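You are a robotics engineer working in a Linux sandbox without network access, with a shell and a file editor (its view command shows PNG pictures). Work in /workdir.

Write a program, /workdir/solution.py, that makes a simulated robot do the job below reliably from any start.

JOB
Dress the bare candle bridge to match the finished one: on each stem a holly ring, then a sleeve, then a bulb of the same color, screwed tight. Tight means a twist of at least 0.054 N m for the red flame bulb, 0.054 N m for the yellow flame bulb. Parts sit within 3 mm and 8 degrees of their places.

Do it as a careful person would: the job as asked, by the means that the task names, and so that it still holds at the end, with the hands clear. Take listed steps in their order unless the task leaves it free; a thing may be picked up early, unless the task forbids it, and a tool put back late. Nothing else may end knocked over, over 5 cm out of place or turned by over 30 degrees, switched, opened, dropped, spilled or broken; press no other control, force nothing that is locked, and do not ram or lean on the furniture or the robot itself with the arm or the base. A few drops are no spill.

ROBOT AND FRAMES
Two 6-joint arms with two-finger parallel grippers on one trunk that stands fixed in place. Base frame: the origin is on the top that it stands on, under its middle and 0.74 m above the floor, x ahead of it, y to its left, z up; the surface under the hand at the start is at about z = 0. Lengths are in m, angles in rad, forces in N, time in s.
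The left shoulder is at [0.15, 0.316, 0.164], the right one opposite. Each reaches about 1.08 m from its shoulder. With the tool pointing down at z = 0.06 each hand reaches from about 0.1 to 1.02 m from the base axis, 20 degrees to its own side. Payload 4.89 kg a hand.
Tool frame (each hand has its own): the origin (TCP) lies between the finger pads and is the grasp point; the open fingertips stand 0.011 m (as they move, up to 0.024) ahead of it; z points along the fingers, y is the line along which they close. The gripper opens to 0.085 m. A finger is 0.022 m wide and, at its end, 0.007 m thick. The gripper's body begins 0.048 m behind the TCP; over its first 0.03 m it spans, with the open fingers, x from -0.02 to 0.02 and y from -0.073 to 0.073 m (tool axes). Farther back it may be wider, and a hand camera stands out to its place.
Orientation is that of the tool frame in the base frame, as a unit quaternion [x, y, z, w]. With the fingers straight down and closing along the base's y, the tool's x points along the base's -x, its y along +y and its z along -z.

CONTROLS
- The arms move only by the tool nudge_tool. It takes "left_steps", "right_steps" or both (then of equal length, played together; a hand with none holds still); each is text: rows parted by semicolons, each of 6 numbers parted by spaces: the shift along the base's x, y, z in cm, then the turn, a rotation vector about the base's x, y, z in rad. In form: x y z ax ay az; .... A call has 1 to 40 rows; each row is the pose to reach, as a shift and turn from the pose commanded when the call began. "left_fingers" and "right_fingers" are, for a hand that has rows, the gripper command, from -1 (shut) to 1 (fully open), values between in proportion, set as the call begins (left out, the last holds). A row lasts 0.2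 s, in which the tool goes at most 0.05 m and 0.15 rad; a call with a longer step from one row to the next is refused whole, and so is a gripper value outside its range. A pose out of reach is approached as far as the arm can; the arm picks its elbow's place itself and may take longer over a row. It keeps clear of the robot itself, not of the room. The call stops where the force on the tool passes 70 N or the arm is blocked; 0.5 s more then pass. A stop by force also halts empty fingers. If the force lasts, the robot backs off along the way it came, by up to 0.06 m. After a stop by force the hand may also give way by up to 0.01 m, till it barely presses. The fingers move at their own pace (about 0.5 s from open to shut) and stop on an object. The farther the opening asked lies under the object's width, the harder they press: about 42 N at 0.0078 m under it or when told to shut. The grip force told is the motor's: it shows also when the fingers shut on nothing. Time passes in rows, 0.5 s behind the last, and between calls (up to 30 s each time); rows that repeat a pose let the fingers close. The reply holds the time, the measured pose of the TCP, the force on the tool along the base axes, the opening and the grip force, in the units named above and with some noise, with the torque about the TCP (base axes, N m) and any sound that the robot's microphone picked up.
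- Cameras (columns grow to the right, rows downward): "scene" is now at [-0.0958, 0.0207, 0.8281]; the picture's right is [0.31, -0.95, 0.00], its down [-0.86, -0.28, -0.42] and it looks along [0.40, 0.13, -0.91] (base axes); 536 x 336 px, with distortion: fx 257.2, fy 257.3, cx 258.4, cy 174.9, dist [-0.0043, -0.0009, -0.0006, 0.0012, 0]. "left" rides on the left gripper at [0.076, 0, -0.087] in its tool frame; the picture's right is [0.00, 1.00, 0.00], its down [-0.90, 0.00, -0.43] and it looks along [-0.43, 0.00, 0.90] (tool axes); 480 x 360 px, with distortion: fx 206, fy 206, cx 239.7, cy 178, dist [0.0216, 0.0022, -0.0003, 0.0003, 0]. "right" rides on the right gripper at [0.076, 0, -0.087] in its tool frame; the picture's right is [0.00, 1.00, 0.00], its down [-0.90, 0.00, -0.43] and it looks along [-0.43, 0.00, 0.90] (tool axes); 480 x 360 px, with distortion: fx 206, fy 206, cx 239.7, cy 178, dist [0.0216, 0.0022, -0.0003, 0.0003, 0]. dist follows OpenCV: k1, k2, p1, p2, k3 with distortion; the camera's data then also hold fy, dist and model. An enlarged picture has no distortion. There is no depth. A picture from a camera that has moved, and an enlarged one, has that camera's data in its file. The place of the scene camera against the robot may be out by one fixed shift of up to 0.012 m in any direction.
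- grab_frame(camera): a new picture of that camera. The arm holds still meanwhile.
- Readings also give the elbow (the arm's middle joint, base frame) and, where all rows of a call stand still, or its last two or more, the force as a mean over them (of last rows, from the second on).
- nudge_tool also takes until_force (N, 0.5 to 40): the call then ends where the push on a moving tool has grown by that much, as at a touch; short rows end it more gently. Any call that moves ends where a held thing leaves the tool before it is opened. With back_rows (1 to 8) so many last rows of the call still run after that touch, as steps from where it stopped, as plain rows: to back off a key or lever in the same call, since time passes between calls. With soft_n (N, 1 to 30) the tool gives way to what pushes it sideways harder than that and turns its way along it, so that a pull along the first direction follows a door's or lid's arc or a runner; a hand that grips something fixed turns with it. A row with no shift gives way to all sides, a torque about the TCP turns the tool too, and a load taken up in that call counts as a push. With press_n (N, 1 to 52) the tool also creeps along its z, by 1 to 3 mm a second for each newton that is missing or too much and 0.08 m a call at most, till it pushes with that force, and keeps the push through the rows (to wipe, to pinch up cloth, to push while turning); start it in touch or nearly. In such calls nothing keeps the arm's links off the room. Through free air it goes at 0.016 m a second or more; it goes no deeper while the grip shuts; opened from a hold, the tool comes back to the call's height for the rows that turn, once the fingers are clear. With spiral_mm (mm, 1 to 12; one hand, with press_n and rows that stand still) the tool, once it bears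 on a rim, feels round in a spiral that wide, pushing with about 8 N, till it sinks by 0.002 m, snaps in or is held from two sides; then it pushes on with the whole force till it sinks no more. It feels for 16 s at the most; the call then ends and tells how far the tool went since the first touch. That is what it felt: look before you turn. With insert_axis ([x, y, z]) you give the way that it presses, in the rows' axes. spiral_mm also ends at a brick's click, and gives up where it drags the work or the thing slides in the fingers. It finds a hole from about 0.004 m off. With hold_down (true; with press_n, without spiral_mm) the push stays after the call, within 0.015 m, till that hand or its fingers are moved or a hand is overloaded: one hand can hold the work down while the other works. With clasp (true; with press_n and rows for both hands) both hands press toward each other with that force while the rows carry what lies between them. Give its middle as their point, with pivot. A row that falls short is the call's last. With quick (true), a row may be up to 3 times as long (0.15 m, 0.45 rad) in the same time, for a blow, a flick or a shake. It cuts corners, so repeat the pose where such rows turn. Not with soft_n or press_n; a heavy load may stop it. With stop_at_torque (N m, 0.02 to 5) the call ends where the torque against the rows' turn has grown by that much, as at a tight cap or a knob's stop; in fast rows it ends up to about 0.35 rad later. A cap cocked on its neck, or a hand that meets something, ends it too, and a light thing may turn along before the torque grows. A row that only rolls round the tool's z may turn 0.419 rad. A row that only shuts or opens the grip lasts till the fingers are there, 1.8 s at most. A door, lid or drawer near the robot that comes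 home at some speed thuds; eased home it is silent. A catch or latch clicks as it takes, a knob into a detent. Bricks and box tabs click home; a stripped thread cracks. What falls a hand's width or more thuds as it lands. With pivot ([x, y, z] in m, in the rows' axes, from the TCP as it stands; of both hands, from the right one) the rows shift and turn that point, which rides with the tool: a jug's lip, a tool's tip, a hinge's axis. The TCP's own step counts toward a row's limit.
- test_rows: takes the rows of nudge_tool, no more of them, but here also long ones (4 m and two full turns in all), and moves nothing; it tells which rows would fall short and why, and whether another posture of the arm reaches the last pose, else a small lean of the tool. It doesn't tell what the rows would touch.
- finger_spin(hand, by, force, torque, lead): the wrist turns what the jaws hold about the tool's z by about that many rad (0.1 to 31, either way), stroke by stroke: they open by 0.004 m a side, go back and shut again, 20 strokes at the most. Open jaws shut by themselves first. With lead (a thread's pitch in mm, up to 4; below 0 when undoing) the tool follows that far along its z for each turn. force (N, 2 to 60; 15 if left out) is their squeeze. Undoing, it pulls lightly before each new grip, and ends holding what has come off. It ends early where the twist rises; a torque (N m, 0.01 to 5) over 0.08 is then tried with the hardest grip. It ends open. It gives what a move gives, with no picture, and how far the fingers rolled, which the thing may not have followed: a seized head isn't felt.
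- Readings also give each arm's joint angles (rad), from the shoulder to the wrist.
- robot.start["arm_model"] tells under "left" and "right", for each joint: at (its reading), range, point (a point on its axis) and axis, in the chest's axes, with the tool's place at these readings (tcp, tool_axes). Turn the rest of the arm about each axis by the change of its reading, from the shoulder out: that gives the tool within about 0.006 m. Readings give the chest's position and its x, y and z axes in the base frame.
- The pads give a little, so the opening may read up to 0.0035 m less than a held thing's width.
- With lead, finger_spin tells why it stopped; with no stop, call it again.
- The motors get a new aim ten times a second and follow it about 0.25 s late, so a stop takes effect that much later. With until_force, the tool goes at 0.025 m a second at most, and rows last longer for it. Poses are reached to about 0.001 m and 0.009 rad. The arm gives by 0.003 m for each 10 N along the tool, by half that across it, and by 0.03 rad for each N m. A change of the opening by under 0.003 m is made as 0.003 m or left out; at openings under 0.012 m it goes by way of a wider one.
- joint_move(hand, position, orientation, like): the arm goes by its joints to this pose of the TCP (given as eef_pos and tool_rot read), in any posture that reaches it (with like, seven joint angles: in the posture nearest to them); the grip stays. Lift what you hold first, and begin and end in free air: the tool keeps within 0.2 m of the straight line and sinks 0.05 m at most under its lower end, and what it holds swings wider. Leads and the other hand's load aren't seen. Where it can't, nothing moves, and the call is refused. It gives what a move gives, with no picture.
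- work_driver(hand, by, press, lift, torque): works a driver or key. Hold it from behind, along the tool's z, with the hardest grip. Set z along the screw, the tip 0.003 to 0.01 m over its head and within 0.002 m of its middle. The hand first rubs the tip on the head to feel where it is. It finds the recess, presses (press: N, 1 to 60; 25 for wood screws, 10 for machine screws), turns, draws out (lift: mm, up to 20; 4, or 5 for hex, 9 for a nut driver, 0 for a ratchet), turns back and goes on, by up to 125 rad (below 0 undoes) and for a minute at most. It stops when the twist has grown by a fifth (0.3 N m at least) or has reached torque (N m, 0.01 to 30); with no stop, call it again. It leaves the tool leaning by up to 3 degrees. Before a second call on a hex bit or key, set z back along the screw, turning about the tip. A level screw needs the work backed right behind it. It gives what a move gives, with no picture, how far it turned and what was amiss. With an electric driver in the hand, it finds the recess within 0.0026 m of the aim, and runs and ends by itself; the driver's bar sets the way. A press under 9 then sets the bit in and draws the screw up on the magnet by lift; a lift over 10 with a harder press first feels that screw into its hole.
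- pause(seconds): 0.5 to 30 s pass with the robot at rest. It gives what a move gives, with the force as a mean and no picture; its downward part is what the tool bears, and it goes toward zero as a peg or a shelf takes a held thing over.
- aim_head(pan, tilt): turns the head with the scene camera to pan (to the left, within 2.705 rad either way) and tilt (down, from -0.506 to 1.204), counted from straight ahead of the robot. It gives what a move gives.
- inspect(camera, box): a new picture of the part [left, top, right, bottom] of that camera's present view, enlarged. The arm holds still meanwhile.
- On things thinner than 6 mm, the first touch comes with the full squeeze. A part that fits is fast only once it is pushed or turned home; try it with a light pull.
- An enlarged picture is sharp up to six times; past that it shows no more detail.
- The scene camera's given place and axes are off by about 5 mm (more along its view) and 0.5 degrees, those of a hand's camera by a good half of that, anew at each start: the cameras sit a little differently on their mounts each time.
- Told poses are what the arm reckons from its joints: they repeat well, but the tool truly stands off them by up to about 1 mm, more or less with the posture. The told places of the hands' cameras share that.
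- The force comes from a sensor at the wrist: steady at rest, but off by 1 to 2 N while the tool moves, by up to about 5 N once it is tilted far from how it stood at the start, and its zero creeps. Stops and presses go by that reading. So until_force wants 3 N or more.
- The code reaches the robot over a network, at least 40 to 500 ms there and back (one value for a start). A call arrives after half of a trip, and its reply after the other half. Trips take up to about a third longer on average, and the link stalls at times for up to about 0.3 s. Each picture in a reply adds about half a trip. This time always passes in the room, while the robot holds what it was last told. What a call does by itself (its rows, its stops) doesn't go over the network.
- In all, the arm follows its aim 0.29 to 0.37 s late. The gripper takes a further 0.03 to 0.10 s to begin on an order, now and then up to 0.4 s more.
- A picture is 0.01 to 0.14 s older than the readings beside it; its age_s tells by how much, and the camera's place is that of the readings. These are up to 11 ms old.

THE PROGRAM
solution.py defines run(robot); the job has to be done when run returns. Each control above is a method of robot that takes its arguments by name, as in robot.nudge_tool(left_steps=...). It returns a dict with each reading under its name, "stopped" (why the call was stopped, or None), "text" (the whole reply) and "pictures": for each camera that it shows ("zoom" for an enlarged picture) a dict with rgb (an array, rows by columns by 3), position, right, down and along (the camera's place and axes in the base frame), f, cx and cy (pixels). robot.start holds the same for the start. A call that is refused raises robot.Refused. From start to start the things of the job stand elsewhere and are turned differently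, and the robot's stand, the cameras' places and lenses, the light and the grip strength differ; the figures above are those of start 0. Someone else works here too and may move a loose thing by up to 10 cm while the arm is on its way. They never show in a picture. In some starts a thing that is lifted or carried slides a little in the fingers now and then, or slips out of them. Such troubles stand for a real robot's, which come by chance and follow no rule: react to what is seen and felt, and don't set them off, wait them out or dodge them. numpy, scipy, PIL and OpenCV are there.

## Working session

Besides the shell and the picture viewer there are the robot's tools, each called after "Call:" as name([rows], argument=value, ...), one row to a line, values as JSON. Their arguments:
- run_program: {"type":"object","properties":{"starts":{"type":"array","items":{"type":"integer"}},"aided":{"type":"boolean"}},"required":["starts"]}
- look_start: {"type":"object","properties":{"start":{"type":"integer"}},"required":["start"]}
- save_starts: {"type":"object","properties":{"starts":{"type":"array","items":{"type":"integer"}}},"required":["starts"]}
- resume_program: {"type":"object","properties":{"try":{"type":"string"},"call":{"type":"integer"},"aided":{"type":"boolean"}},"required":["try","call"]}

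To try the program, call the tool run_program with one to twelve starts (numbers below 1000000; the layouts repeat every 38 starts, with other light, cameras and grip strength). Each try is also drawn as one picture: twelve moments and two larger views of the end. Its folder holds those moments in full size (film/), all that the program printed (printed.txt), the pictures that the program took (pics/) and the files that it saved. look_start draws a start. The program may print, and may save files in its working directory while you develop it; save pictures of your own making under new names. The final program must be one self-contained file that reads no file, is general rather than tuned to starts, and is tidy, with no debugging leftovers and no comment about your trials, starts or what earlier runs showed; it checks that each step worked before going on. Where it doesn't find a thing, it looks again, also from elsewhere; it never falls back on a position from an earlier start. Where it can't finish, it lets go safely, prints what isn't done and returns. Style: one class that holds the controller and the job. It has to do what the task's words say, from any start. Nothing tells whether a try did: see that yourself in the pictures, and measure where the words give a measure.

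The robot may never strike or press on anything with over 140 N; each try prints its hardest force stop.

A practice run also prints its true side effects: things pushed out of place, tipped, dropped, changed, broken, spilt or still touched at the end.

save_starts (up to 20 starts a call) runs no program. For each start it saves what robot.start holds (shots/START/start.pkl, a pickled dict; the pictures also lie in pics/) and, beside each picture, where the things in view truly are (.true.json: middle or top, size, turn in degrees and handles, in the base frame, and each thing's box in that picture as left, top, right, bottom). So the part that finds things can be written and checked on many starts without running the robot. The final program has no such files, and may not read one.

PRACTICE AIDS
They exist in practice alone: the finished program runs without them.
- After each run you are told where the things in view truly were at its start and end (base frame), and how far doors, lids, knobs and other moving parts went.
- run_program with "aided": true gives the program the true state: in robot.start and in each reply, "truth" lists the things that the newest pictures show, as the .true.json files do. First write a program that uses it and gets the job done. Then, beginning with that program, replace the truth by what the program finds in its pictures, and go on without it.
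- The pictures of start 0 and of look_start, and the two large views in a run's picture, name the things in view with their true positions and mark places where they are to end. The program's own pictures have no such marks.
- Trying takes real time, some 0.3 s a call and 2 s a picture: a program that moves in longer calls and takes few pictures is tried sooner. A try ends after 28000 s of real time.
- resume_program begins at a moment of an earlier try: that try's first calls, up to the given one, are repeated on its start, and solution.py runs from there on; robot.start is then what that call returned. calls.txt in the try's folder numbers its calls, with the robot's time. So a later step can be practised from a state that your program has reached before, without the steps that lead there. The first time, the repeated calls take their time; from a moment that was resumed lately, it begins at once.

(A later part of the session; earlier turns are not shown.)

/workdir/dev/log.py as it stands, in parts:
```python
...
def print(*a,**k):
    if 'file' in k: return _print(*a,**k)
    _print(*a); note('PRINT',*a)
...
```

Call:
run_program(starts=[80,85,99,105,109,111,98,77,83,89,94,102])

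```text
start 80: the program ran to its end; ended at 983 s after 322 calls; force stops 0; side effects: none; picture: runs/038_start80/film.png
truly, at the start (base frame, m): bare candle bridge middle [0.277, -0.044, 0.071], turned -170.0 degrees; holly ring middle [0.486, 0.331, 0.006], turned 53.0 degrees; short candle sleeve middle [0.582, 0.146, 0.03], turned 145.0 degrees; holly ring middle [0.141, 0.183, 0.006], turned 69.0 degrees; tall candle sleeve middle [0.248, 0.255, 0.011], turned 62.0 degrees; short candle sleeve middle [0.105, 0.032, 0.03], turned -121.0 degrees; red flame bulb middle [0.379, -0.3, 0.011], turned 78.0 degrees; yellow flame bulb middle [0.327, -0.147, 0.011], turned -133.0 degrees; red flame bulb middle [0.161, -0.16, 0.011], turned -43.0 degrees; finished candle bridge middle [0.61, -0.08, 0.093], turned -90.0 degrees; bulb holder middle [0.31, -0.34, 0.01], turned -90.0 degrees
truly, at the end (base frame, m): bare candle bridge middle [0.277, -0.045, 0.071], turned -170.0 degrees; holly ring middle [0.36, -0.03, 0.03], turned 98.0 degrees; short candle sleeve middle [0.193, -0.061, 0.066], turned 11.0 degrees; holly ring middle [0.193, -0.06, 0.03], turned -5.0 degrees; tall candle sleeve middle [0.276, -0.045, 0.099], turned 76.0 degrees; holly ring middle [0.277, -0.045, 0.05], turned 76.0 degrees; short candle sleeve middle [0.36, -0.03, 0.066], turned -151.0 degrees; red flame bulb middle [0.36, -0.03, 0.113], turned -74.0 degrees; yellow flame bulb middle [0.277, -0.045, 0.158], turned -44.0 degrees; red flame bulb middle [0.193, -0.061, 0.113], turned -76.0 degrees
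The bulb on stem 1 is tight at 0.20 N m.
The bulb on stem 3 is tight at 0.25 N m.
The bulb on stem 2 is tight at 0.17 N m.

start 85: the program ran to its end; ended at 905 s after 317 calls; force stops 0; side effects: none; picture: runs/038_start85/film.png
truly, at the start (base frame, m): bare candle bridge middle [0.28, -0.13, 0.071], turned -90.0 degrees; holly ring middle [0.107, -0.041, 0.006], turned -154.0 degrees; short candle sleeve middle [0.317, 0.244, 0.011], turned -98.0 degrees; holly ring middle [0.286, 0.047, 0.006], turned 4.0 degrees; tall candle sleeve middle [0.109, 0.215, 0.043], turned -123.0 degrees; holly ring middle [0.097, -0.147, 0.006], turned 125.0 degrees; short candle sleeve middle [0.383, -0.092, 0.03], turned -90.0 degrees; red flame bulb middle [0.382, -0.229, 0.011], turned -40.0 degrees; yellow flame bulb middle [0.391, -0.157, 0.011], turned -175.0 degrees; red flame bulb middle [0.194, -0.066, 0.011], turned 41.0 degrees; finished candle bridge middle [0.56, -0.13, 0.093], turned -90.0 degrees
truly, at the end (base frame, m): bare candle bridge middle [0.28, -0.131, 0.071], turned -90.0 degrees; holly ring middle [0.28, -0.046, 0.03], turned -36.0 degrees; short candle sleeve middle [0.28, -0.046, 0.066], turned 120.0 degrees; holly ring middle [0.28, -0.131, 0.05], turned -11.0 degrees; tall candle sleeve middle [0.28, -0.131, 0.099], turned -94.0 degrees; holly ring middle [0.279, -0.217, 0.03], turned 39.0 degrees; short candle sleeve middle [0.279, -0.216, 0.066], turned -121.0 degrees; red flame bulb middle [0.279, -0.216, 0.113], turned -61.0 degrees; yellow flame bulb middle [0.28, -0.131, 0.158], turned -29.0 degrees; red flame bulb middle [0.28, -0.046, 0.113], turned 0.0 degrees
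The bulb on stem 1 is tight at 0.16 N m.
The bulb on stem 2 is tight at 0.13 N m.
The bulb on stem 3 is tight at 0.20 N m.

start 99: the program ran to its end; ended at 1046 s after 371 calls; force stops 0; side effects: none; picture: runs/038_start99/film.png
truly, at the start (base frame, m): bare candle bridge middle [0.232, 0.032, 0.071], turned -88.0 degrees; holly ring middle [0.028, 0.251, 0.006], turned -103.0 degrees; short candle sleeve middle [0.094, 0.001, 0.03], turned -109.0 degrees; holly ring middle [0.424, 0.158, 0.006], turned 0.0 degrees; tall candle sleeve middle [0.32, 0.289, 0.011], turned -121.0 degrees; holly ring middle [0.021, 0.155, 0.006], turned 172.0 degrees; short candle sleeve middle [0.321, 0.431, 0.03], turned -128.0 degrees; red flame bulb middle [0.339, 0.148, 0.011], turned 98.0 degrees; yellow flame bulb middle [0.337, -0.009, 0.011], turned 149.0 degrees; red flame bulb middle [0.202, -0.37, 0.011], turned 153.0 degrees; finished candle bridge middle [0.51, 0.02, 0.093], turned -90.0 degrees; peg board middle [0.234, 0.307, 0.013], turned -118.0 degrees
truly, at the end (base frame, m): bare candle bridge middle [0.232, 0.031, 0.071], turned -88.0 degrees; holly ring middle [0.232, 0.031, 0.05], turned -90.0 degrees; short candle sleeve middle [0.235, -0.054, 0.066], turned -94.0 degrees; holly ring middle [0.235, -0.054, 0.03], turned -165.0 degrees; tall candle sleeve middle [0.232, 0.031, 0.099], turned 91.0 degrees; holly ring middle [0.229, 0.116, 0.03], turned -87.0 degrees; short candle sleeve middle [0.229, 0.116, 0.066], turned -128.0 degrees; red flame bulb middle [0.235, -0.054, 0.113], turned -1.0 degrees; yellow flame bulb middle [0.232, 0.031, 0.158], turned -44.0 degrees; red flame bulb middle [0.229, 0.116, 0.113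], turned 44.0 degrees
The bulb on stem 1 is tight at 0.12 N m.
The bulb on stem 2 is tight at 0.12 N m.
Trying again: the bulb is no longer where it was.
Trying again: the bulb is no longer where it was.
The bulb on stem 3 is tight at 0.19 N m.

start 105: the program ran to its end; ended at 1022 s after 374 calls; force stops 0; side effects: none; picture: runs/038_start105/film.png
truly, at the start (base frame, m): bare candle bridge middle [0.286, -0.13, 0.071], turned -87.0 degrees; holly ring middle [0.091, -0.054, 0.006], turned -79.0 degrees; short candle sleeve middle [0.166, 0.109, 0.012], turned -99.0 degrees; holly ring middle [0.082, 0.162, 0.006], turned 166.0 degrees; tall candle sleeve middle [0.36, -0.065, 0.043], turned 6.0 degrees; holly ring middle [0.166, -0.116, 0.006], turned -172.0 degrees; short candle sleeve middle [0.005, 0.193, 0.03], turned 87.0 degrees; yellow flame bulb middle [0.396, -0.326, 0.011], turned 61.0 degrees; red flame bulb middle [0.411, -0.409, 0.011], turned -55.0 degrees; finished candle bridge middle [0.56, -0.13, 0.093], turned -90.0 degrees; bulb holder middle [0.26, -0.39, 0.01], turned -90.0 degrees; peg board middle [0.24, 0.147, 0.013], turned -103.0 degrees
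truly, at the end (base frame, m): bare candle bridge middle [0.285, -0.129, 0.071], turned -86.0 degrees; holly ring middle [0.291, -0.214, 0.03], turned -105.0 degrees; short candle sleeve middle [0.28, -0.045, 0.066], turned -136.0 degrees; holly ring middle [0.285, -0.129, 0.05], turned -178.0 degrees; tall candle sleeve middle [0.285, -0.13, 0.099], turned 7.0 degrees; holly ring middle [0.28, -0.045, 0.03], turned 23.0 degrees; short candle sleeve middle [0.291, -0.215, 0.066], turned 133.0 degrees; red flame bulb middle [0.28, -0.045, 0.113], turned 88.0 degrees; yellow flame bulb middle [0.285, -0.129, 0.158], turned -89.0 degrees; red flame bulb middle [0.291, -0.214, 0.113], turned 8.0 degrees
The bulb on stem 1 is tight at 0.14 N m.
The bulb on stem 2 is tight at 0.16 N m.
The bulb on stem 3 is tight at 0.12 N m.

start 109: the program ran to its end; ended at 928 s after 325 calls; force stops 0; side effects: none; picture: runs/038_start109/film.png
truly, at the start (base frame, m): bare candle bridge middle [0.26, -0.115, 0.071], turned -134.0 degrees; short candle sleeve middle [0.22, 0.203, 0.03], turned 120.0 degrees; holly ring middle [0.38, 0.082, 0.006], turned 13.0 degrees; tall candle sleeve middle [0.293, 0.302, 0.011], turned -73.0 degrees; holly ring middle [0.377, 0.328, 0.006], turned -135.0 degrees; short candle sleeve middle [0.127, 0.156, 0.03], turned 78.0 degrees; red flame bulb middle [0.423, -0.188, 0.011], turned -83.0 degrees; yellow flame bulb middle [0.363, -0.286, 0.011], turned 67.0 degrees; red flame bulb middle [0.292, -0.32, 0.011], turned 179.0 degrees; finished candle bridge middle [0.51, -0.08, 0.093], turned -90.0 degrees
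truly, at the end (base frame, m): bare candle bridge middle [0.261, -0.115, 0.071], turned -134.0 degrees; holly ring middle [0.32, -0.054, 0.03], turned -158.0 degrees; short candle sleeve middle [0.201, -0.176, 0.066], turned 90.0 degrees; holly ring middle [0.261, -0.115, 0.05], turned 14.0 degrees; tall candle sleeve middle [0.261, -0.115, 0.099], turned -105.0 degrees; holly ring middle [0.201, -0.175, 0.03], turned 60.0 degrees; short candle sleeve middle [0.32, -0.054, 0.066], turned 89.0 degrees; red flame bulb middle [0.201, -0.176, 0.113], turned -31.0 degrees; yellow flame bulb middle [0.261, -0.115, 0.158], turned -89.0 degrees; red flame bulb middle [0.32, -0.054, 0.113], turned -36.0 degrees
The bulb on stem 1 is tight at 0.18 N m.
The bulb on stem 3 is tight at 0.15 N m.
The bulb on stem 2 is tight at 0.19 N m.

start 111: the program ran to its end; ended at 919 s after 321 calls; force stops 0; side effects: none; picture: runs/038_start111/film.png
truly, at the start (base frame, m): bare candle bridge middle [0.301, 0.033, 0.071], turned -87.0 degrees; holly ring middle [0.285, 0.427, 0.006], turned 24.0 degrees; short candle sleeve middle [0.38, -0.043, 0.03], turned -37.0 degrees; holly ring middle [0.344, 0.252, 0.006], turned -100.0 degrees; tall candle sleeve middle [0.408, 0.148, 0.012], turned 162.0 degrees; holly ring middle [0.487, 0.012, 0.006], turned 156.0 degrees; short candle sleeve middle [0.197, 0.192, 0.03], turned -86.0 degrees; red flame bulb middle [0.462, 0.047, 0.011], turned 82.0 degrees; yellow flame bulb middle [0.193, -0.215, 0.011], turned 49.0 degrees; red flame bulb middle [0.223, -0.414, 0.011], turned -169.0 degrees; peg board middle [0.431, 0.279, 0.013], turned -87.0 degrees; finished candle bridge middle [0.61, 0.02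, 0.093], turned -90.0 degrees; bulb holder middle [0.31, -0.24, 0.01], turned -90.0 degrees
truly, at the end (base frame, m): bare candle bridge middle [0.301, 0.034, 0.071], turned -87.0 degrees; holly ring middle [0.305, -0.051, 0.03], turned -66.0 degrees; short candle sleeve middle [0.305, -0.051, 0.066], turned -66.0 degrees; holly ring middle [0.297, 0.119, 0.03], turned -26.0 degrees; tall candle sleeve middle [0.301, 0.034, 0.099], turned 12.0 degrees; holly ring middle [0.301, 0.033, 0.05], turned 142.0 degrees; short candle sleeve middle [0.297, 0.118, 0.066], turned -17.0 degrees; red flame bulb middle [0.305, -0.051, 0.113], turned 1.0 degrees; yellow flame bulb middle [0.301, 0.034, 0.158], turned -89.0 degrees; red flame bulb middle [0.297, 0.118, 0.113], turned -14.0 degrees
The bulb on stem 1 is tight at 0.15 N m.
The bulb on stem 3 is tight at 0.18 N m.
The bulb on stem 2 is tight at 0.19 N m.

start 98: the program ran to its end; ended at 907 s after 337 calls; force stops 0; side effects: none; picture: runs/038_start98/film.png
truly, at the start (base frame, m): bare candle bridge middle [0.424, -0.199, 0.071], turned 85.0 degrees; holly ring middle [0.265, 0.219, 0.006], turned 109.0 degrees; short candle sleeve middle [0.289, 0.069, 0.03], turned 147.0 degrees; holly ring middle [0.389, -0.024, 0.006], turned -107.0 degrees; tall candle sleeve middle [0.329, -0.089, 0.043], turned -17.0 degrees; holly ring middle [0.175, 0.147, 0.006], turned 139.0 degrees; short candle sleeve middle [0.362, 0.25, 0.04], turned -30.0 degrees; red flame bulb middle [0.278, -0.23, 0.011], turned 167.0 degrees; red flame bulb middle [0.191, -0.031, 0.011], turned -135.0 degrees; peg board middle [0.386, 0.201, 0.013], turned -65.0 degrees; finished candle bridge middle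 [0.61, -0.08, 0.093], turned -90.0 degrees; bulb holder middle [0.31, -0.34, 0.01], turned -90.0 degrees
truly, at the end (base frame, m): bare candle bridge middle [0.424, -0.2, 0.071], turned 84.0 degrees; holly ring middle [0.416, -0.284, 0.03], turned 31.0 degrees; short candle sleeve middle [0.416, -0.284, 0.066], turned 26.0 degrees; holly ring middle [0.424, -0.199, 0.05], turned -108.0 degrees; tall candle sleeve middle [0.424, -0.2, 0.099], turned -3.0 degrees; holly ring middle [0.432, -0.115, 0.03], turned -74.0 degrees; short candle sleeve middle [0.433, -0.115, 0.066], turned 74.0 degrees; red flame bulb middle [0.432, -0.115, 0.113], turned 129.0 degrees; yellow flame bulb middle [0.424, -0.2, 0.158], turned -61.0 degrees; red flame bulb middle [0.416, -0.284, 0.113], turned 166.0 degrees
The bulb on stem 1 is tight at 0.30 N m.
The bulb on stem 3 is tight at 0.18 N m.
The bulb on stem 2 is tight at 0.29 N m.

start 77: the program ran to its end; ended at 899 s after 332 calls; force stops 0; side effects: none; picture: runs/038_start77/film.png
truly, at the start (base frame, m): bare candle bridge middle [0.24, -0.019, 0.071], turned -144.0 degrees; holly ring middle [0.292, 0.186, 0.006], turned -76.0 degrees; short candle sleeve middle [0.134, 0.224, 0.03], turned -53.0 degrees; holly ring middle [0.474, 0.351, 0.006], turned -20.0 degrees; tall candle sleeve middle [0.308, 0.346, 0.043], turned -126.0 degrees; holly ring middle [0.458, -0.023, 0.006], turned 164.0 degrees; short candle sleeve middle [0.523, 0.072, 0.03], turned -21.0 degrees; red flame bulb middle [0.096, -0.235, 0.011], turned 99.0 degrees; yellow flame bulb middle [0.376, -0.117, 0.011], turned 92.0 degrees; red flame bulb middle [0.275, -0.177, 0.011], turned 160.0 degrees; finished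 candle bridge middle [0.61, -0.03, 0.093], turned -90.0 degrees; bulb holder middle [0.31, -0.29, 0.01], turned -90.0 degrees; peg board middle [0.38, 0.23, 0.013], turned -90.0 degrees
truly, at the end (base frame, m): bare candle bridge middle [0.24, -0.019, 0.071], turned -144.0 degrees; holly ring middle [0.17, -0.069, 0.03], turned 164.0 degrees; short candle sleeve middle [0.309, 0.03, 0.066], turned -39.0 degrees; holly ring middle [0.31, 0.031, 0.03], turned 24.0 degrees; tall candle sleeve middle [0.24, -0.02, 0.099], turned -80.0 degrees; holly ring middle [0.24, -0.02, 0.05], turned 151.0 degrees; short candle sleeve middle [0.171, -0.069, 0.066], turned -51.0 degrees; red flame bulb middle [0.309, 0.03, 0.113], turned -23.0 degrees; yellow flame bulb middle [0.24, -0.019, 0.158], turned -59.0 degrees; red flame bulb middle [0.171, -0.069, 0.113], turned -48.0 degrees
Trying again: the sleeve is no longer where it was.
The bulb on stem 1 is tight at 0.12 N m.
The bulb on stem 2 is tight at 0.18 N m.
The bulb on stem 3 is tight at 0.15 N m.

start 83: the program ran to its end; ended at 1006 s after 314 calls; force stops 0; side effects: none; picture: runs/038_start83/film.png
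truly, at the start (base frame, m): bare candle bridge middle [0.255, -0.028, 0.071], turned -7.0 degrees; holly ring middle [0.482, 0.425, 0.006], turned -47.0 degrees; short candle sleeve middle [0.279, 0.322, 0.03], turned -125.0 degrees; holly ring middle [0.242, 0.222, 0.006], turned -177.0 degrees; tall candle sleeve middle [0.386, 0.143, 0.043], turned 165.0 degrees; short candle sleeve middle [0.295, 0.41, 0.03], turned -111.0 degrees; red flame bulb middle [0.467, -0.288, 0.011], turned 3.0 degrees; yellow flame bulb middle [0.149, -0.3, 0.011], turned -57.0 degrees; red flame bulb middle [0.355, -0.393, 0.011], turned -170.0 degrees; finished candle bridge middle [0.61, 0.02, 0.093], turned -90.0 degrees; peg board middle [0.38, 0.28, 0.013], turned -90.0 degrees; bulb holder middle [0.31, -0.24, 0.01], turned -90.0 degrees
truly, at the end (base frame, m): bare candle bridge middle [0.255, -0.028, 0.071], turned -7.0 degrees; holly ring middle [0.255, -0.028, 0.05], turned -122.0 degrees; short candle sleeve middle [0.339, -0.038, 0.066], turned -95.0 degrees; holly ring middle [0.339, -0.038, 0.03], turned -147.0 degrees; tall candle sleeve middle [0.255, -0.027, 0.099], turned -179.0 degrees; holly ring middle [0.17, -0.018, 0.03], turned -62.0 degrees; short candle sleeve middle [0.171, -0.018, 0.066], turned 137.0 degrees; red flame bulb middle [0.339, -0.038, 0.113], turned -165.0 degrees; yellow flame bulb middle [0.255, -0.028, 0.158], turned -104.0 degrees; red flame bulb middle [0.171, -0.017, 0.113], turned 78.0 degrees
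Trying again: the bulb is no longer where it was.
Trying again: the bulb is no longer where it was.
The bulb on stem 1 is tight at 0.18 N m.
The bulb on stem 3 is tight at 0.31 N m.
The bulb on stem 2 is tight at 0.19 N m.

start 89: the program ran to its end; ended at 868 s after 308 calls; force stops 0; side effects: none; picture: runs/038_start89/film.png
truly, at the start (base frame, m): bare candle bridge middle [0.411, -0.076, 0.071], turned 100.0 degrees; holly ring middle [0.26, 0.124, 0.006], turned 166.0 degrees; short candle sleeve middle [0.283, -0.077, 0.03], turned 19.0 degrees; holly ring middle [0.247, 0.319, 0.006], turned -2.0 degrees; tall candle sleeve middle [0.226, 0.194, 0.043], turned 100.0 degrees; holly ring middle [0.266, 0.009, 0.006], turned 67.0 degrees; short candle sleeve middle [0.111, 0.2, 0.03], turned -105.0 degrees; red flame bulb middle [0.174, -0.127, 0.011], turned 21.0 degrees; yellow flame bulb middle [0.179, -0.36, 0.011], turned -119.0 degrees; red flame bulb middle [0.415, -0.324, 0.011], turned -95.0 degrees; peg board middle [0.38, 0.18, 0.013], turned -90.0 degrees; finished candle bridge middle [0.61, -0.08, 0.093], turned -90.0 degrees; bulb holder middle [0.31, -0.34, 0.01], turned -90.0 degrees
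truly, at the end (base frame, m): bare candle bridge middle [0.411, -0.076, 0.071], turned 100.0 degrees; holly ring middle [0.396, 0.008, 0.03], turned -44.0 degrees; short candle sleeve middle [0.426, -0.159, 0.066], turned 5.0 degrees; holly ring middle [0.426, -0.16, 0.03], turned -93.0 degrees; tall candle sleeve middle [0.41, -0.076, 0.099], turned 160.0 degrees; holly ring middle [0.41, -0.075, 0.05], turned 82.0 degrees; short candle sleeve middle [0.396, 0.008, 0.066], turned -90.0 degrees; red flame bulb middle [0.426, -0.159, 0.113], turned 165.0 degrees; yellow flame bulb middle [0.411, -0.076, 0.158], turned 31.0 degrees; red flame bulb middle [0.395, 0.008, 0.113], turned 30.0 degrees
The bulb on stem 1 is tight at 0.16 N m.
The bulb on stem 3 is tight at 0.18 N m.
The bulb on stem 2 is tight at 0.31 N m.

start 94: the program ran to its end; ended at 911 s after 339 calls; force stops 0; side effects: none; picture: runs/038_start94/film.png
truly, at the start (base frame, m): bare candle bridge middle [0.326, -0.099, 0.071], turned -92.0 degrees; holly ring middle [0.287, 0.193, 0.006], turned -87.0 degrees; short candle sleeve middle [0.231, -0.073, 0.03], turned -97.0 degrees; holly ring middle [0.503, 0.226, 0.006], turned -94.0 degrees; tall candle sleeve middle [0.105, 0.006, 0.043], turned 58.0 degrees; holly ring middle [0.296, 0.108, 0.006], turned -61.0 degrees; red flame bulb middle [0.421, -0.123, 0.011], turned -19.0 degrees; yellow flame bulb middle [0.241, -0.115, 0.011], turned -179.0 degrees; red flame bulb middle [0.167, -0.053, 0.011], turned 121.0 degrees; finished candle bridge middle [0.61, -0.08, 0.093], turned -90.0 degrees; bulb holder middle [0.31, -0.34, 0.01], turned -90.0 degrees; peg board middle [0.38, 0.18, 0.013], turned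 -90.0 degrees
truly, at the end (base frame, m): bare candle bridge middle [0.326, -0.099, 0.071], turned -93.0 degrees; holly ring middle [0.322, -0.184, 0.03], turned -177.0 degrees; short candle sleeve middle [0.33, -0.014, 0.066], turned -23.0 degrees; holly ring middle [0.325, -0.1, 0.05], turned -125.0 degrees; tall candle sleeve middle [0.326, -0.099, 0.099], turned 87.0 degrees; holly ring middle [0.33, -0.014, 0.03], turned 0.0 degrees; short candle sleeve middle [0.322, -0.184, 0.066], turned 90.0 degrees; red flame bulb middle [0.33, -0.014, 0.113], turned 176.0 degrees; yellow flame bulb middle [0.326, -0.099, 0.158], turned 2.0 degrees; red flame bulb middle [0.322, -0.184, 0.113], turned -16.0 degrees
The bulb on stem 1 is tight at 0.22 N m.
The bulb on stem 2 is tight at 0.23 N m.
Trying again: the bulb is no longer where it was.
Trying again: the bulb is no longer where it was.
The bulb on stem 3 is tight at 0.17 N m.

start 102: the program ran to its end; ended at 866 s after 320 calls; force stops 0; side effects: none; picture: runs/038_start102/film.png
truly, at the start (base frame, m): bare candle bridge middle [0.358, 0.03, 0.071], turned -94.0 degrees; holly ring middle [0.073, 0.301, 0.006], turned 53.0 degrees; short candle sleeve middle [0.465, 0.175, 0.03], turned 0.0 degrees; holly ring middle [0.252, 0.289, 0.006], turned 167.0 degrees; tall candle sleeve middle [0.27, 0.144, 0.043], turned -59.0 degrees; holly ring middle [0.155, 0.171, 0.006], turned -34.0 degrees; red flame bulb middle [0.257, 0.077, 0.011], turned 62.0 degrees; yellow flame bulb middle [0.402, -0.261, 0.011], turned 59.0 degrees; red flame bulb middle [0.124, -0.007, 0.011], turned -119.0 degrees; finished candle bridge middle [0.56, 0.07, 0.093], turned -90.0 degrees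; peg board middle [0.33, 0.33, 0.013], turned -90.0 degrees
truly, at the end (base frame, m): bare candle bridge middle [0.357, 0.03, 0.071], turned -93.0 degrees; holly ring middle [0.361, 0.115, 0.03], turned -171.0 degrees; short candle sleeve middle [0.361, 0.115, 0.066], turned -60.0 degrees; holly ring middle [0.357, 0.03, 0.05], turned -163.0 degrees; tall candle sleeve middle [0.357, 0.03, 0.099], turned -74.0 degrees; holly ring middle [0.351, -0.055, 0.03], turned -63.0 degrees; short candle sleeve middle [0.352, -0.055, 0.066], turned 145.0 degrees; red flame bulb middle [0.352, -0.055, 0.113], turned -90.0 degrees; yellow flame bulb middle [0.357, 0.03, 0.158], turned -75.0 degrees; red flame bulb middle [0.362, 0.115, 0.113], turned 64.0 degrees
The bulb on stem 1 is tight at 0.21 N m.
The bulb on stem 3 is tight at 0.12 N m.
The bulb on stem 2 is tight at 0.20 N m.
```

```bash
cd /workdir; ls runs/038_start80 runs/038_start80/film; for d in runs/038_*; do echo $d $(grep "fit slip_on" $d/log.txt | awk '{print $4, $8}' | tr '\n' ' '); done; python3 -c "
from PIL import Image
print(Image.open('runs/038_start80/film.png').size)
import glob
for f in sorted(glob.glob('runs/038_start80/film/*')): print(f, Image.open(f).size if f.endswith(('png','jpg')) else '')"
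```

```text
runs/038_start80:
calls.txt
film
film.png
log.pkl
log.txt
pics
printed.txt
solution.py

runs/038_start80/film:
00_0s.png
01_38s.png
02_67s.png
03_114s.png
04_168s.png
05_209s.png
06_292s.png
07_364s.png
08_510s.png
09_738s.png
10_829s.png
11_983s.png
runs/038_start102 ring 1.00 ring 1.00 ring 0.92 sleeve 0.85 sleeve 0.85 sleeve 0.84
runs/038_start105 ring 0.98 ring 1.00 ring 0.94 sleeve 0.86 sleeve 0.86 sleeve 0.84
runs/038_start109 ring 0.99 ring 0.99 ring 0.92 sleeve 0.75 sleeve 0.77 sleeve 0.83
runs/038_start111 ring 1.00 ring 1.00 ring 0.94 sleeve 0.86 sleeve 0.84 sleeve 0.83
runs/038_start77 ring 1.00 ring 1.00 ring 0.93 sleeve 0.84 sleeve 0.91 sleeve 0.80
runs/038_start80 ring 0.99 ring 1.00 ring 0.95 sleeve 0.87 sleeve 0.83 sleeve 0.86
runs/038_start83 ring 1.00 ring 0.99 ring 0.98 sleeve 0.86 sleeve 0.81 sleeve 0.80
runs/038_start85 ring 1.00 ring 0.99 ring 0.96 sleeve 0.82 sleeve 0.82 sleeve 0.77
runs/038_start89 ring 1.00 ring 1.00 ring 0.89 sleeve 0.89 sleeve 0.83 sleeve 0.84
runs/038_start94 ring 1.00 ring 1.00 ring 0.94 sleeve 0.84 sleeve 0.85 sleeve 0.84
runs/038_start98 ring 1.00 ring 1.00 ring 0.98 sleeve 0.83 sleeve 0.82 sleeve 0.81
runs/038_start99 ring 1.00 ring 1.00 ring 0.95 sleeve 0.87 sleeve 0.86 sleeve 0.84
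(1280, 1000)
runs/038_start80/film/00_0s.png (640, 400)
runs/038_start80/film/01_38s.png (640, 400)
runs/038_start80/film/02_67s.png (640, 400)
runs/038_start80/film/03_114s.png (640, 400)
runs/038_start80/film/04_168s.png (640, 400)
runs/038_start80/film/05_209s.png (640, 400)
runs/038_start80/film/06_292s.png (640, 400)
runs/038_start80/film/07_364s.png (640, 400)
runs/038_start80/film/08_510s.png (640, 400)
runs/038_start80/film/09_738s.png (640, 400)
runs/038_start80/film/10_829s.png (640, 400)
runs/038_start80/film/11_983s.png (640, 400)
```

View /workdir/runs/038_start99/film.png

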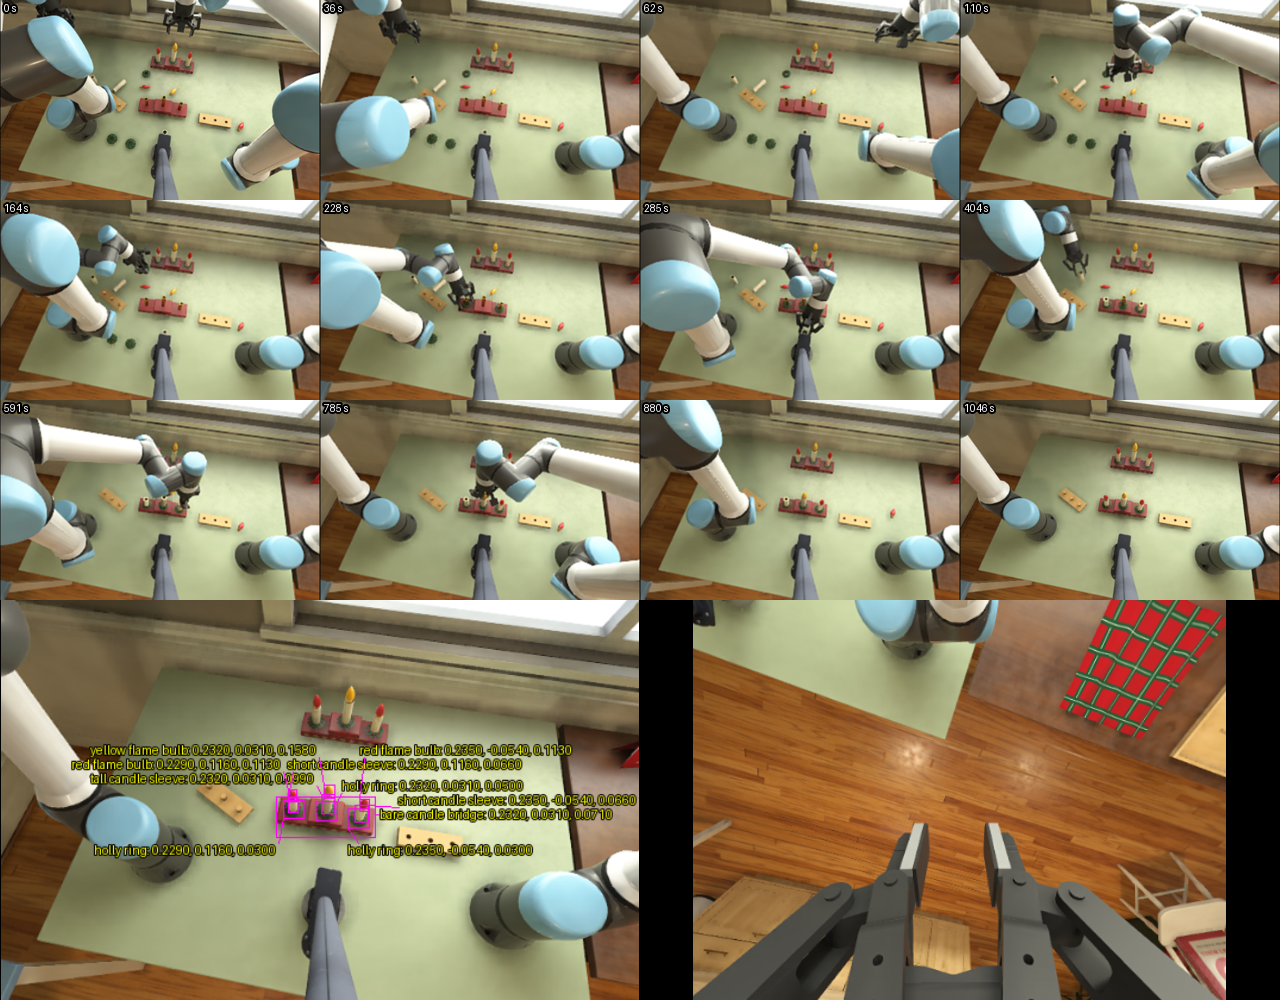

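```bash
cd /workdir && cat > dev/slv.py <<'EOF'
import sys,glob,pickle,cv2,numpy as np
rows=[]
for d in sorted(glob.glob('runs/'+sys.argv[1])):
    L=pickle.load(open(d+'/log.pkl','rb'))
    ims=[]
    for f in L['fits']:
        if f['who']=='slip_on' and f['after']['kind']=='sleeve':
            im=cv2.imdecode(L['pics'][f['pic']]['pic']['rgb'],1)
            im=cv2.resize(im,(266,200),interpolation=cv2.INTER_AREA)
            cv2.putText(im,d.split('start')[1]+' %.2f'%f['after']['score'],(3,14),0,0.5,(0,255,255),1)
            ims.append(im)
    rows+= (ims+[np.zeros((200,266,3),'u1')]*3)[:3]
while len(rows)%6: rows.append(np.zeros((200,266,3),'u1'))
cv2.imwrite('dev/m.png',np.vstack([np.hstack(rows[i:i+6]) for i in range(0,len(rows),6)]))
EOF
python3 dev/slv.py '038_*'; ls runs/038_start80/pics | head -5;  ls runs/038_start80/pics | wc -l
```

```text
000_left.json
000_left.png
000_right.json
000_right.png
000_scene.json
190
```

View /workdir/dev/m.png

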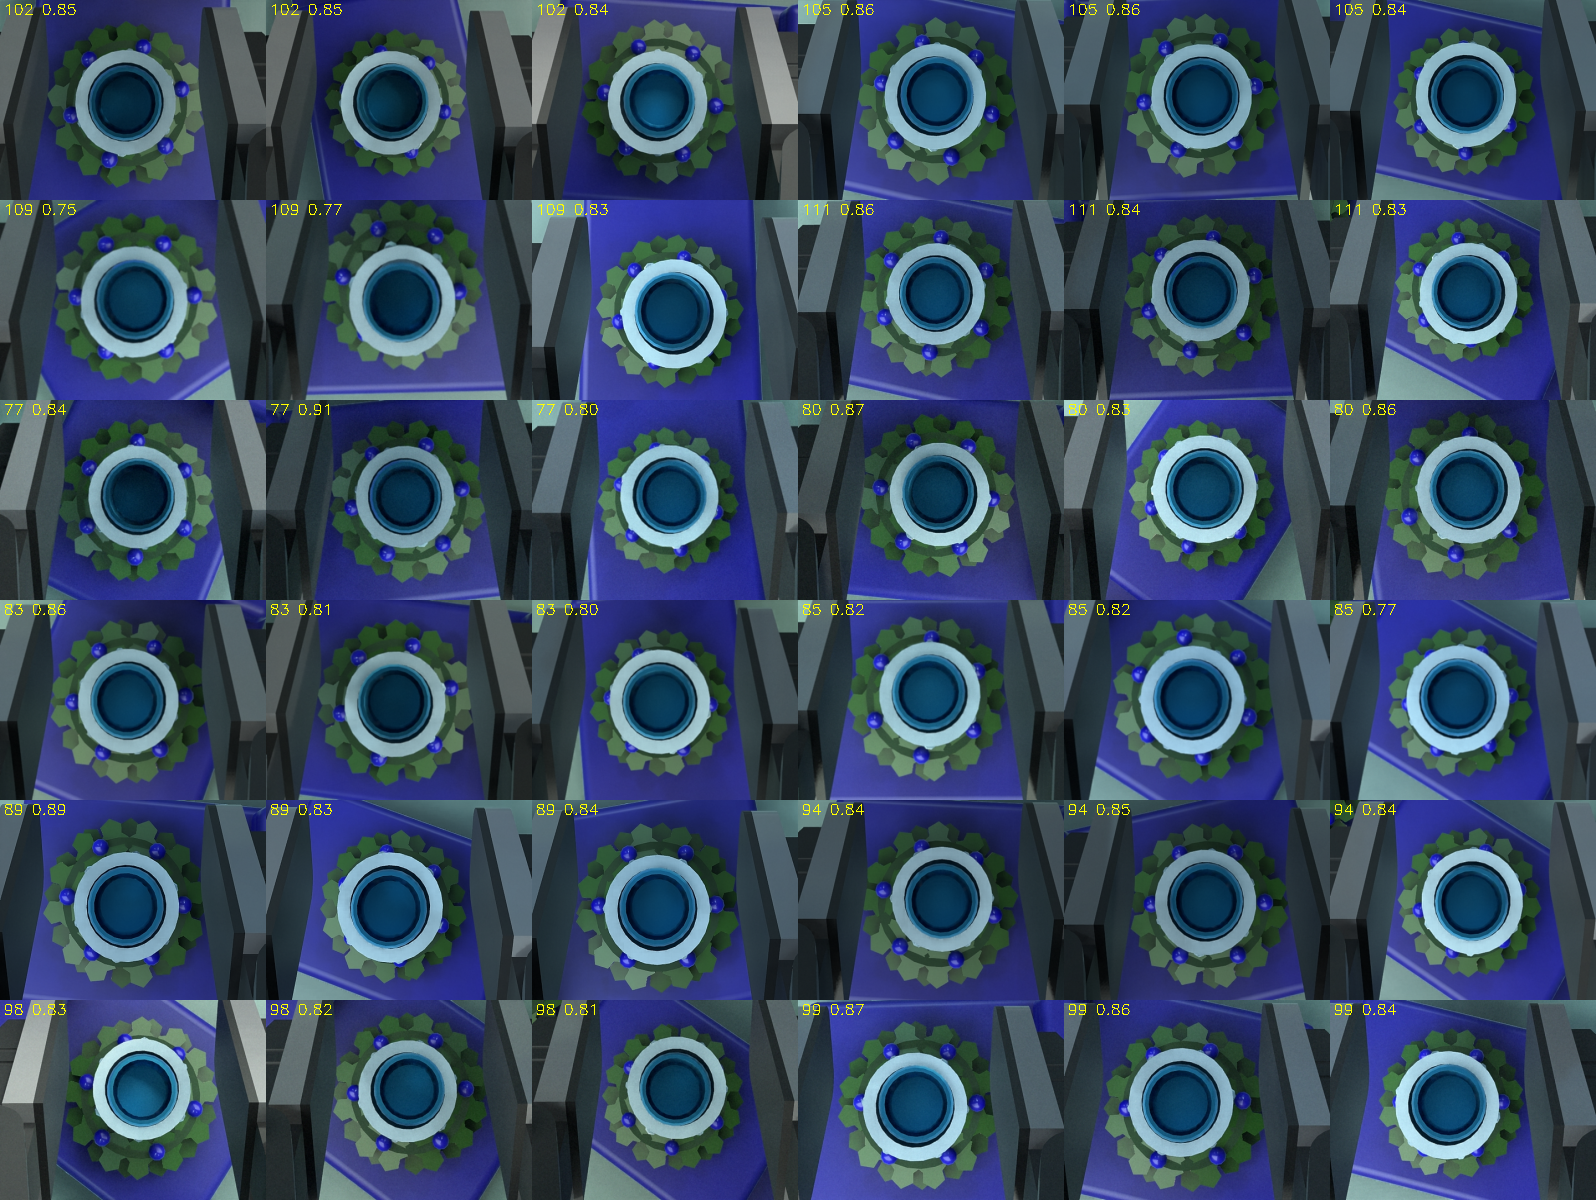

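```bash
cd /workdir && cat > dev/slv.py <<'EOF'
import sys,glob,pickle,cv2,numpy as np
rows=[]
for pat in sys.argv[1:]:
  for d in sorted(glob.glob('runs/'+pat)):
    L=pickle.load(open(d+'/log.pkl','rb'))
    ims=[]
    for f in L['fits']:
        if f['who']=='tighten':
            im=cv2.imdecode(L['pics'][f['pic']]['pic']['rgb'],1)[...,::-1]
            im=cv2.resize(im,(266,200),interpolation=cv2.INTER_AREA)
            cv2.putText(im,d.split('start')[1]+' %.2f'%f['after']['score'],(3,14),0,0.5,(0,255,255),1)
            ims.append(im)
    rows+= (ims+[np.zeros((200,266,3),'u1')]*3)[:3]
while len(rows)%6: rows.append(np.zeros((200,266,3),'u1'))
cv2.imwrite('dev/m.png',np.vstack([np.hstack(rows[i:i+6]) for i in range(0,len(rows),6)]))
EOF
python3 dev/slv.py 037_start61 038_start80 038_start85 038_start99 038_start105 038_start109 038_start111 038_start98
```

```text
(no output)
```

View /workdir/dev/m.png

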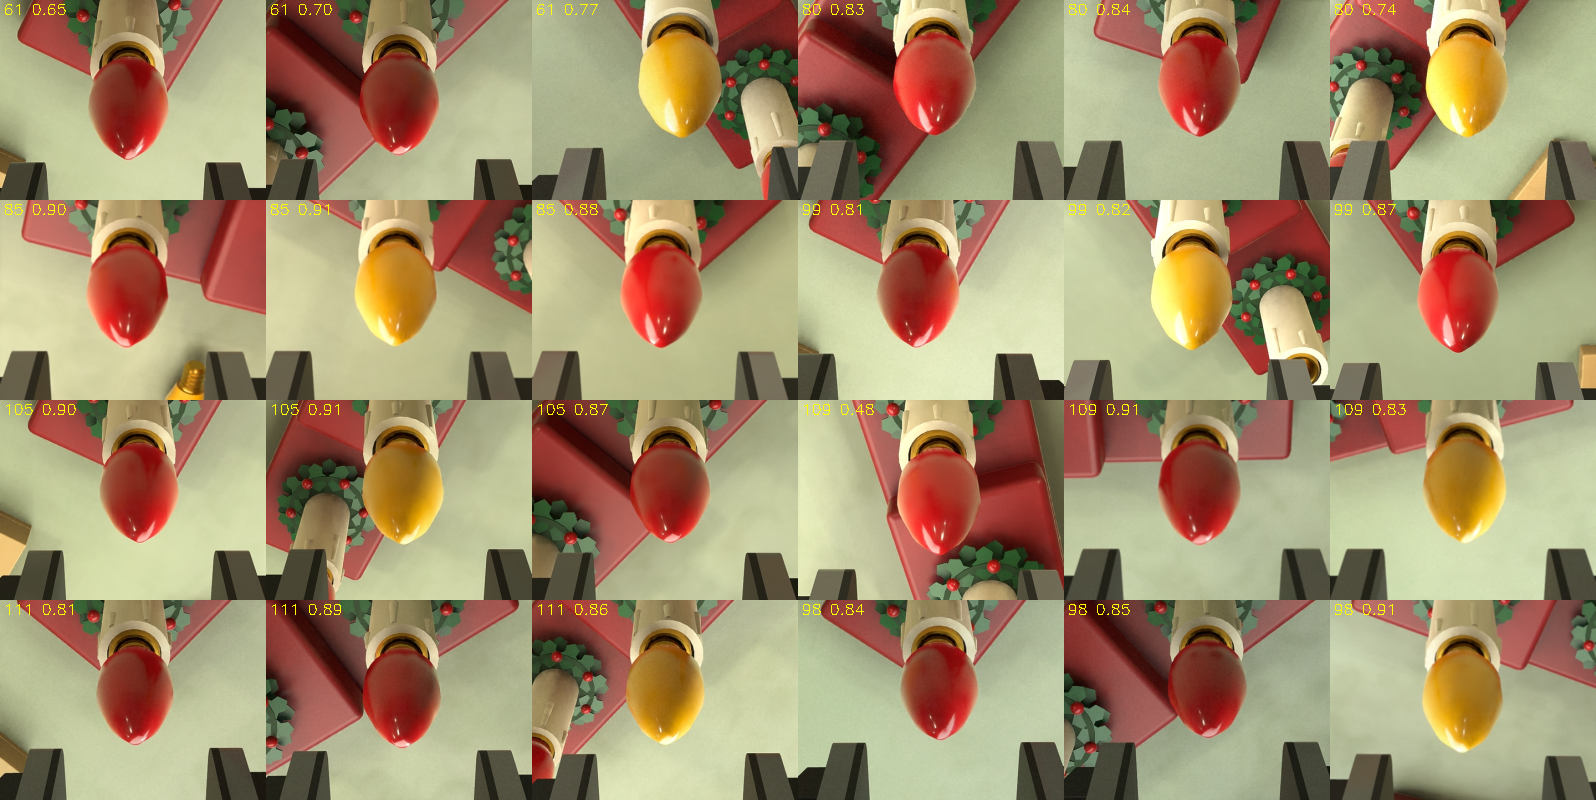

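```bash
cd /workdir && for s in 99 83 94 77; do echo "=== $s"; grep -n -B4 -A6 "PRINT Trying" runs/038_start$s/log.txt | cut -c1-170; done
```

```text
=== 99
240- 799.5 #307 examine left ('bulb', 'red', 0.057, [198.7, -372.9, 11.0], [0.89, -0.46, -0.01])
241- 812.0   fit examine bulb pic 87 score 0.56 at [202.1, -370.7, 7.9] dfoot [0.3, 0.1, -3.4] daxis 0.6 z 0.013
242- 812.0 #311 pick left ('bulb', 'red', 0.057, [202.1, -370.7, 11.0], [0.89, -0.46, 0.01])
243- 820.9   fit pick bulb pic 88 score 0.00 at [202.1, -370.7, 11.0] dfoot [0.0, 0.0, 0.0] daxis 0.0 z 0.013
244: 820.9 PRINT Trying again: the bulb is no longer where it was.
245- 820.9 #313 examine left ('bulb', 'red', 0.057, [202.1, -370.7, 11.0], [0.89, -0.46, 0.01])
246: 828.9 PRINT Trying again: the bulb is no longer where it was.
247- 828.9 #315 examine left ('bulb', 'red', 0.057, [127.5, -308.4, 11.0], [0.86, -0.5, 0.0])
248- 832.4   fit examine bulb pic 91 score 0.58 at [127.3, -308.1, 7.9] dfoot [0.3, -0.0, -3.3] daxis 0.4 z 0.006
249- 832.4 #318 pick left ('bulb', 'red', 0.057, [127.3, -308.1, 11.0], [0.86, -0.51, 0.01])
250- 840.2   fit pick bulb pic 92 score 0.84 at [127.9, -307.3, 11.2] dfoot [0.7, 1.0, 0.6] daxis 0.9 z -0.006
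251- 843.1   #321 pick p [127.2, -307.8, 35.3] F [0.8, -0.6, 1.5] Tz -0.06 gap 0.0671
252- 845.0   #322 pick p [127.3, -308.0, 22.7] F [1.2, -0.9, 1.2] Tz -0.08 gap 0.0671
=== 83
125- 454.4 #183 examine left ('bulb', 'red', 0.057, [467.1, -289.8, 11.0], [-1.0, -0.06, -0.0])
126- 461.0   fit examine bulb pic 71 score 0.64 at [466.1, -289.2, 7.1] dfoot [-0.3, 0.6, -4.2] daxis 0.7 z 0.011
127- 461.0 #186 pick left ('bulb', 'red', 0.057, [466.1, -289.2, 11.0], [-1.0, -0.06, 0.01])
128- 468.1   fit pick bulb pic 72 score 0.00 at [466.1, -289.2, 11.0] dfoot [0.0, 0.0, 0.0] daxis 0.0 z 0.011
129: 468.1 PRINT Trying again: the bulb is no longer where it was.
130- 468.1 #188 examine left ('bulb', 'red', 0.057, [466.1, -289.2, 11.0], [-1.0, -0.06, 0.01])
131: 475.1 PRINT Trying again: the bulb is no longer where it was.
132- 475.1 #190 examine left ('bulb', 'red', 0.057, [510.6, -231.9, 11.0], [-0.96, -0.27, -0.0])
133- 480.4   fit examine bulb pic 75 score 0.57 at [510.3, -231.2, 8.0] dfoot [-0.6, 0.5, -3.3] daxis 0.6 z 0.010
134- 480.4 #193 pick left ('bulb', 'red', 0.057, [510.3, -231.2, 11.0], [-0.96, -0.27, 0.01])
135- 487.8   fit pick bulb pic 76 score 0.77 at [513.3, -231.0, 8.3] dfoot [2.9, 0.3, -1.4] daxis 2.5 z -0.034
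136- 491.5   #196 pick p [504.3, -233.7, 39.6] F [-0.4, 0.2, -0.1] Tz -0.03 gap 0.0333
137- 493.6   #197 pick p [504.3, -233.6, 26.9] F [-0.4, 0.2, 0.0] Tz -0.02 gap 0.0333
=== 94
228- 735.8 #293 examine left ('bulb', 'red', 0.057, [465.3, -139.8, 10.5], [-0.72, -0.7, 0.01])
229- 740.3   fit examine bulb pic 91 score 0.84 at [475.0, -155.8, 10.4] dfoot [-0.6, -0.6, -0.7] daxis 0.3 z 0.005
230- 740.3 #296 pick left ('bulb', 'red', 0.057, [475.0, -155.7, 11.0], [-0.72, -0.7, 0.01])
231- 749.6   fit pick bulb pic 92 score 0.00 at [475.0, -155.7, 11.0] dfoot [0.0, 0.0, 0.0] daxis 0.0 z 0.005
232: 749.6 PRINT Trying again: the bulb is no longer where it was.
233- 749.6 #298 examine left ('bulb', 'red', 0.057, [475.0, -155.7, 11.0], [-0.72, -0.7, 0.01])
234: 754.0 PRINT Trying again: the bulb is no longer where it was.
235- 754.0 #300 examine left ('bulb', 'red', 0.057, [515.4, -78.3, 11.0], [-0.6, -0.8, 0.0])
236- 757.7   fit examine bulb pic 95 score 0.86 at [515.2, -77.4, 10.7] dfoot [-0.6, 0.6, -0.3] daxis 0.6 z -0.002
237- 757.7 #303 pick left ('bulb', 'red', 0.057, [515.2, -77.4, 11.0], [-0.6, -0.8, -0.0])
238- 762.5   fit pick bulb pic 96 score 0.78 at [516.1, -76.9, 10.2] dfoot [1.1, 0.4, -0.1] daxis 1.4 z -0.026
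239- 765.2   #306 pick p [511.0, -83.4, 39.3] F [-0.1, 0.1, 0.2] Tz -0.01 gap 0.0314
240- 766.9   #307 pick p [511.8, -83.1, 27.7] F [-0.6, 0.7, -0.1] Tz -0.05 gap 0.0314
=== 77
104- 328.2   #159 slip_on p [310.9, 27.2, 89.6] F [-1.0, 0.3, 2.0] Tz -0.02 gap 0.0232 stopped in row 7 (left hand): the force on the tool changed by as much as was asked
105- 329.9   #160 set_fingers p [310.9, 27.2, 89.6] F [-0.7, -0.3, 0.9] Tz -0.02 gap 0.0331
106- 331.3   fit slip_on sleeve pic 63 score 0.91 at [308.6, 29.9, 67.2] dfoot [-0.6, -0.5, 1.2] daxis 0.7 z 1.000
107- 331.3 #162 examine left ('sleeve', None, 0.085, [276.7, 341.0, 11.7], [-0.99, -0.13, -0.0])
108: 335.9 PRINT Trying again: the sleeve is no longer where it was.
109- 335.9 #164 examine left ('sleeve', None, 0.085, [307.2, 345.7, 42.5], [-0.0, -0.0, 1.0])
110- 339.6   fit examine sleeve pic 66 score 0.97 at [307.7, 345.6, 43.9] dfoot [0.6, 0.1, 1.4] daxis 0.2 z 1.000
111- 339.6 #167 pick left ('sleeve', None, 0.085, [307.7, 345.6, 42.5], [-0.0, 0.0, 1.0])
112- 344.2   fit pick sleeve pic 67 score 0.99 at [307.6, 345.5, 43.4] dfoot [-0.1, -0.1, 0.9] daxis 0.1 z 1.000
113- 346.9   #170 pick p [309.9, 344.8, 91.0] F [-1.1, 0.0, -1.4] Tz 0.0 gap 0.0331
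114- 348.5   #171 pick p [310.1, 344.6, 78.6] F [-1.3, 0.0, -0.8] Tz 0.0 gap 0.0331
```

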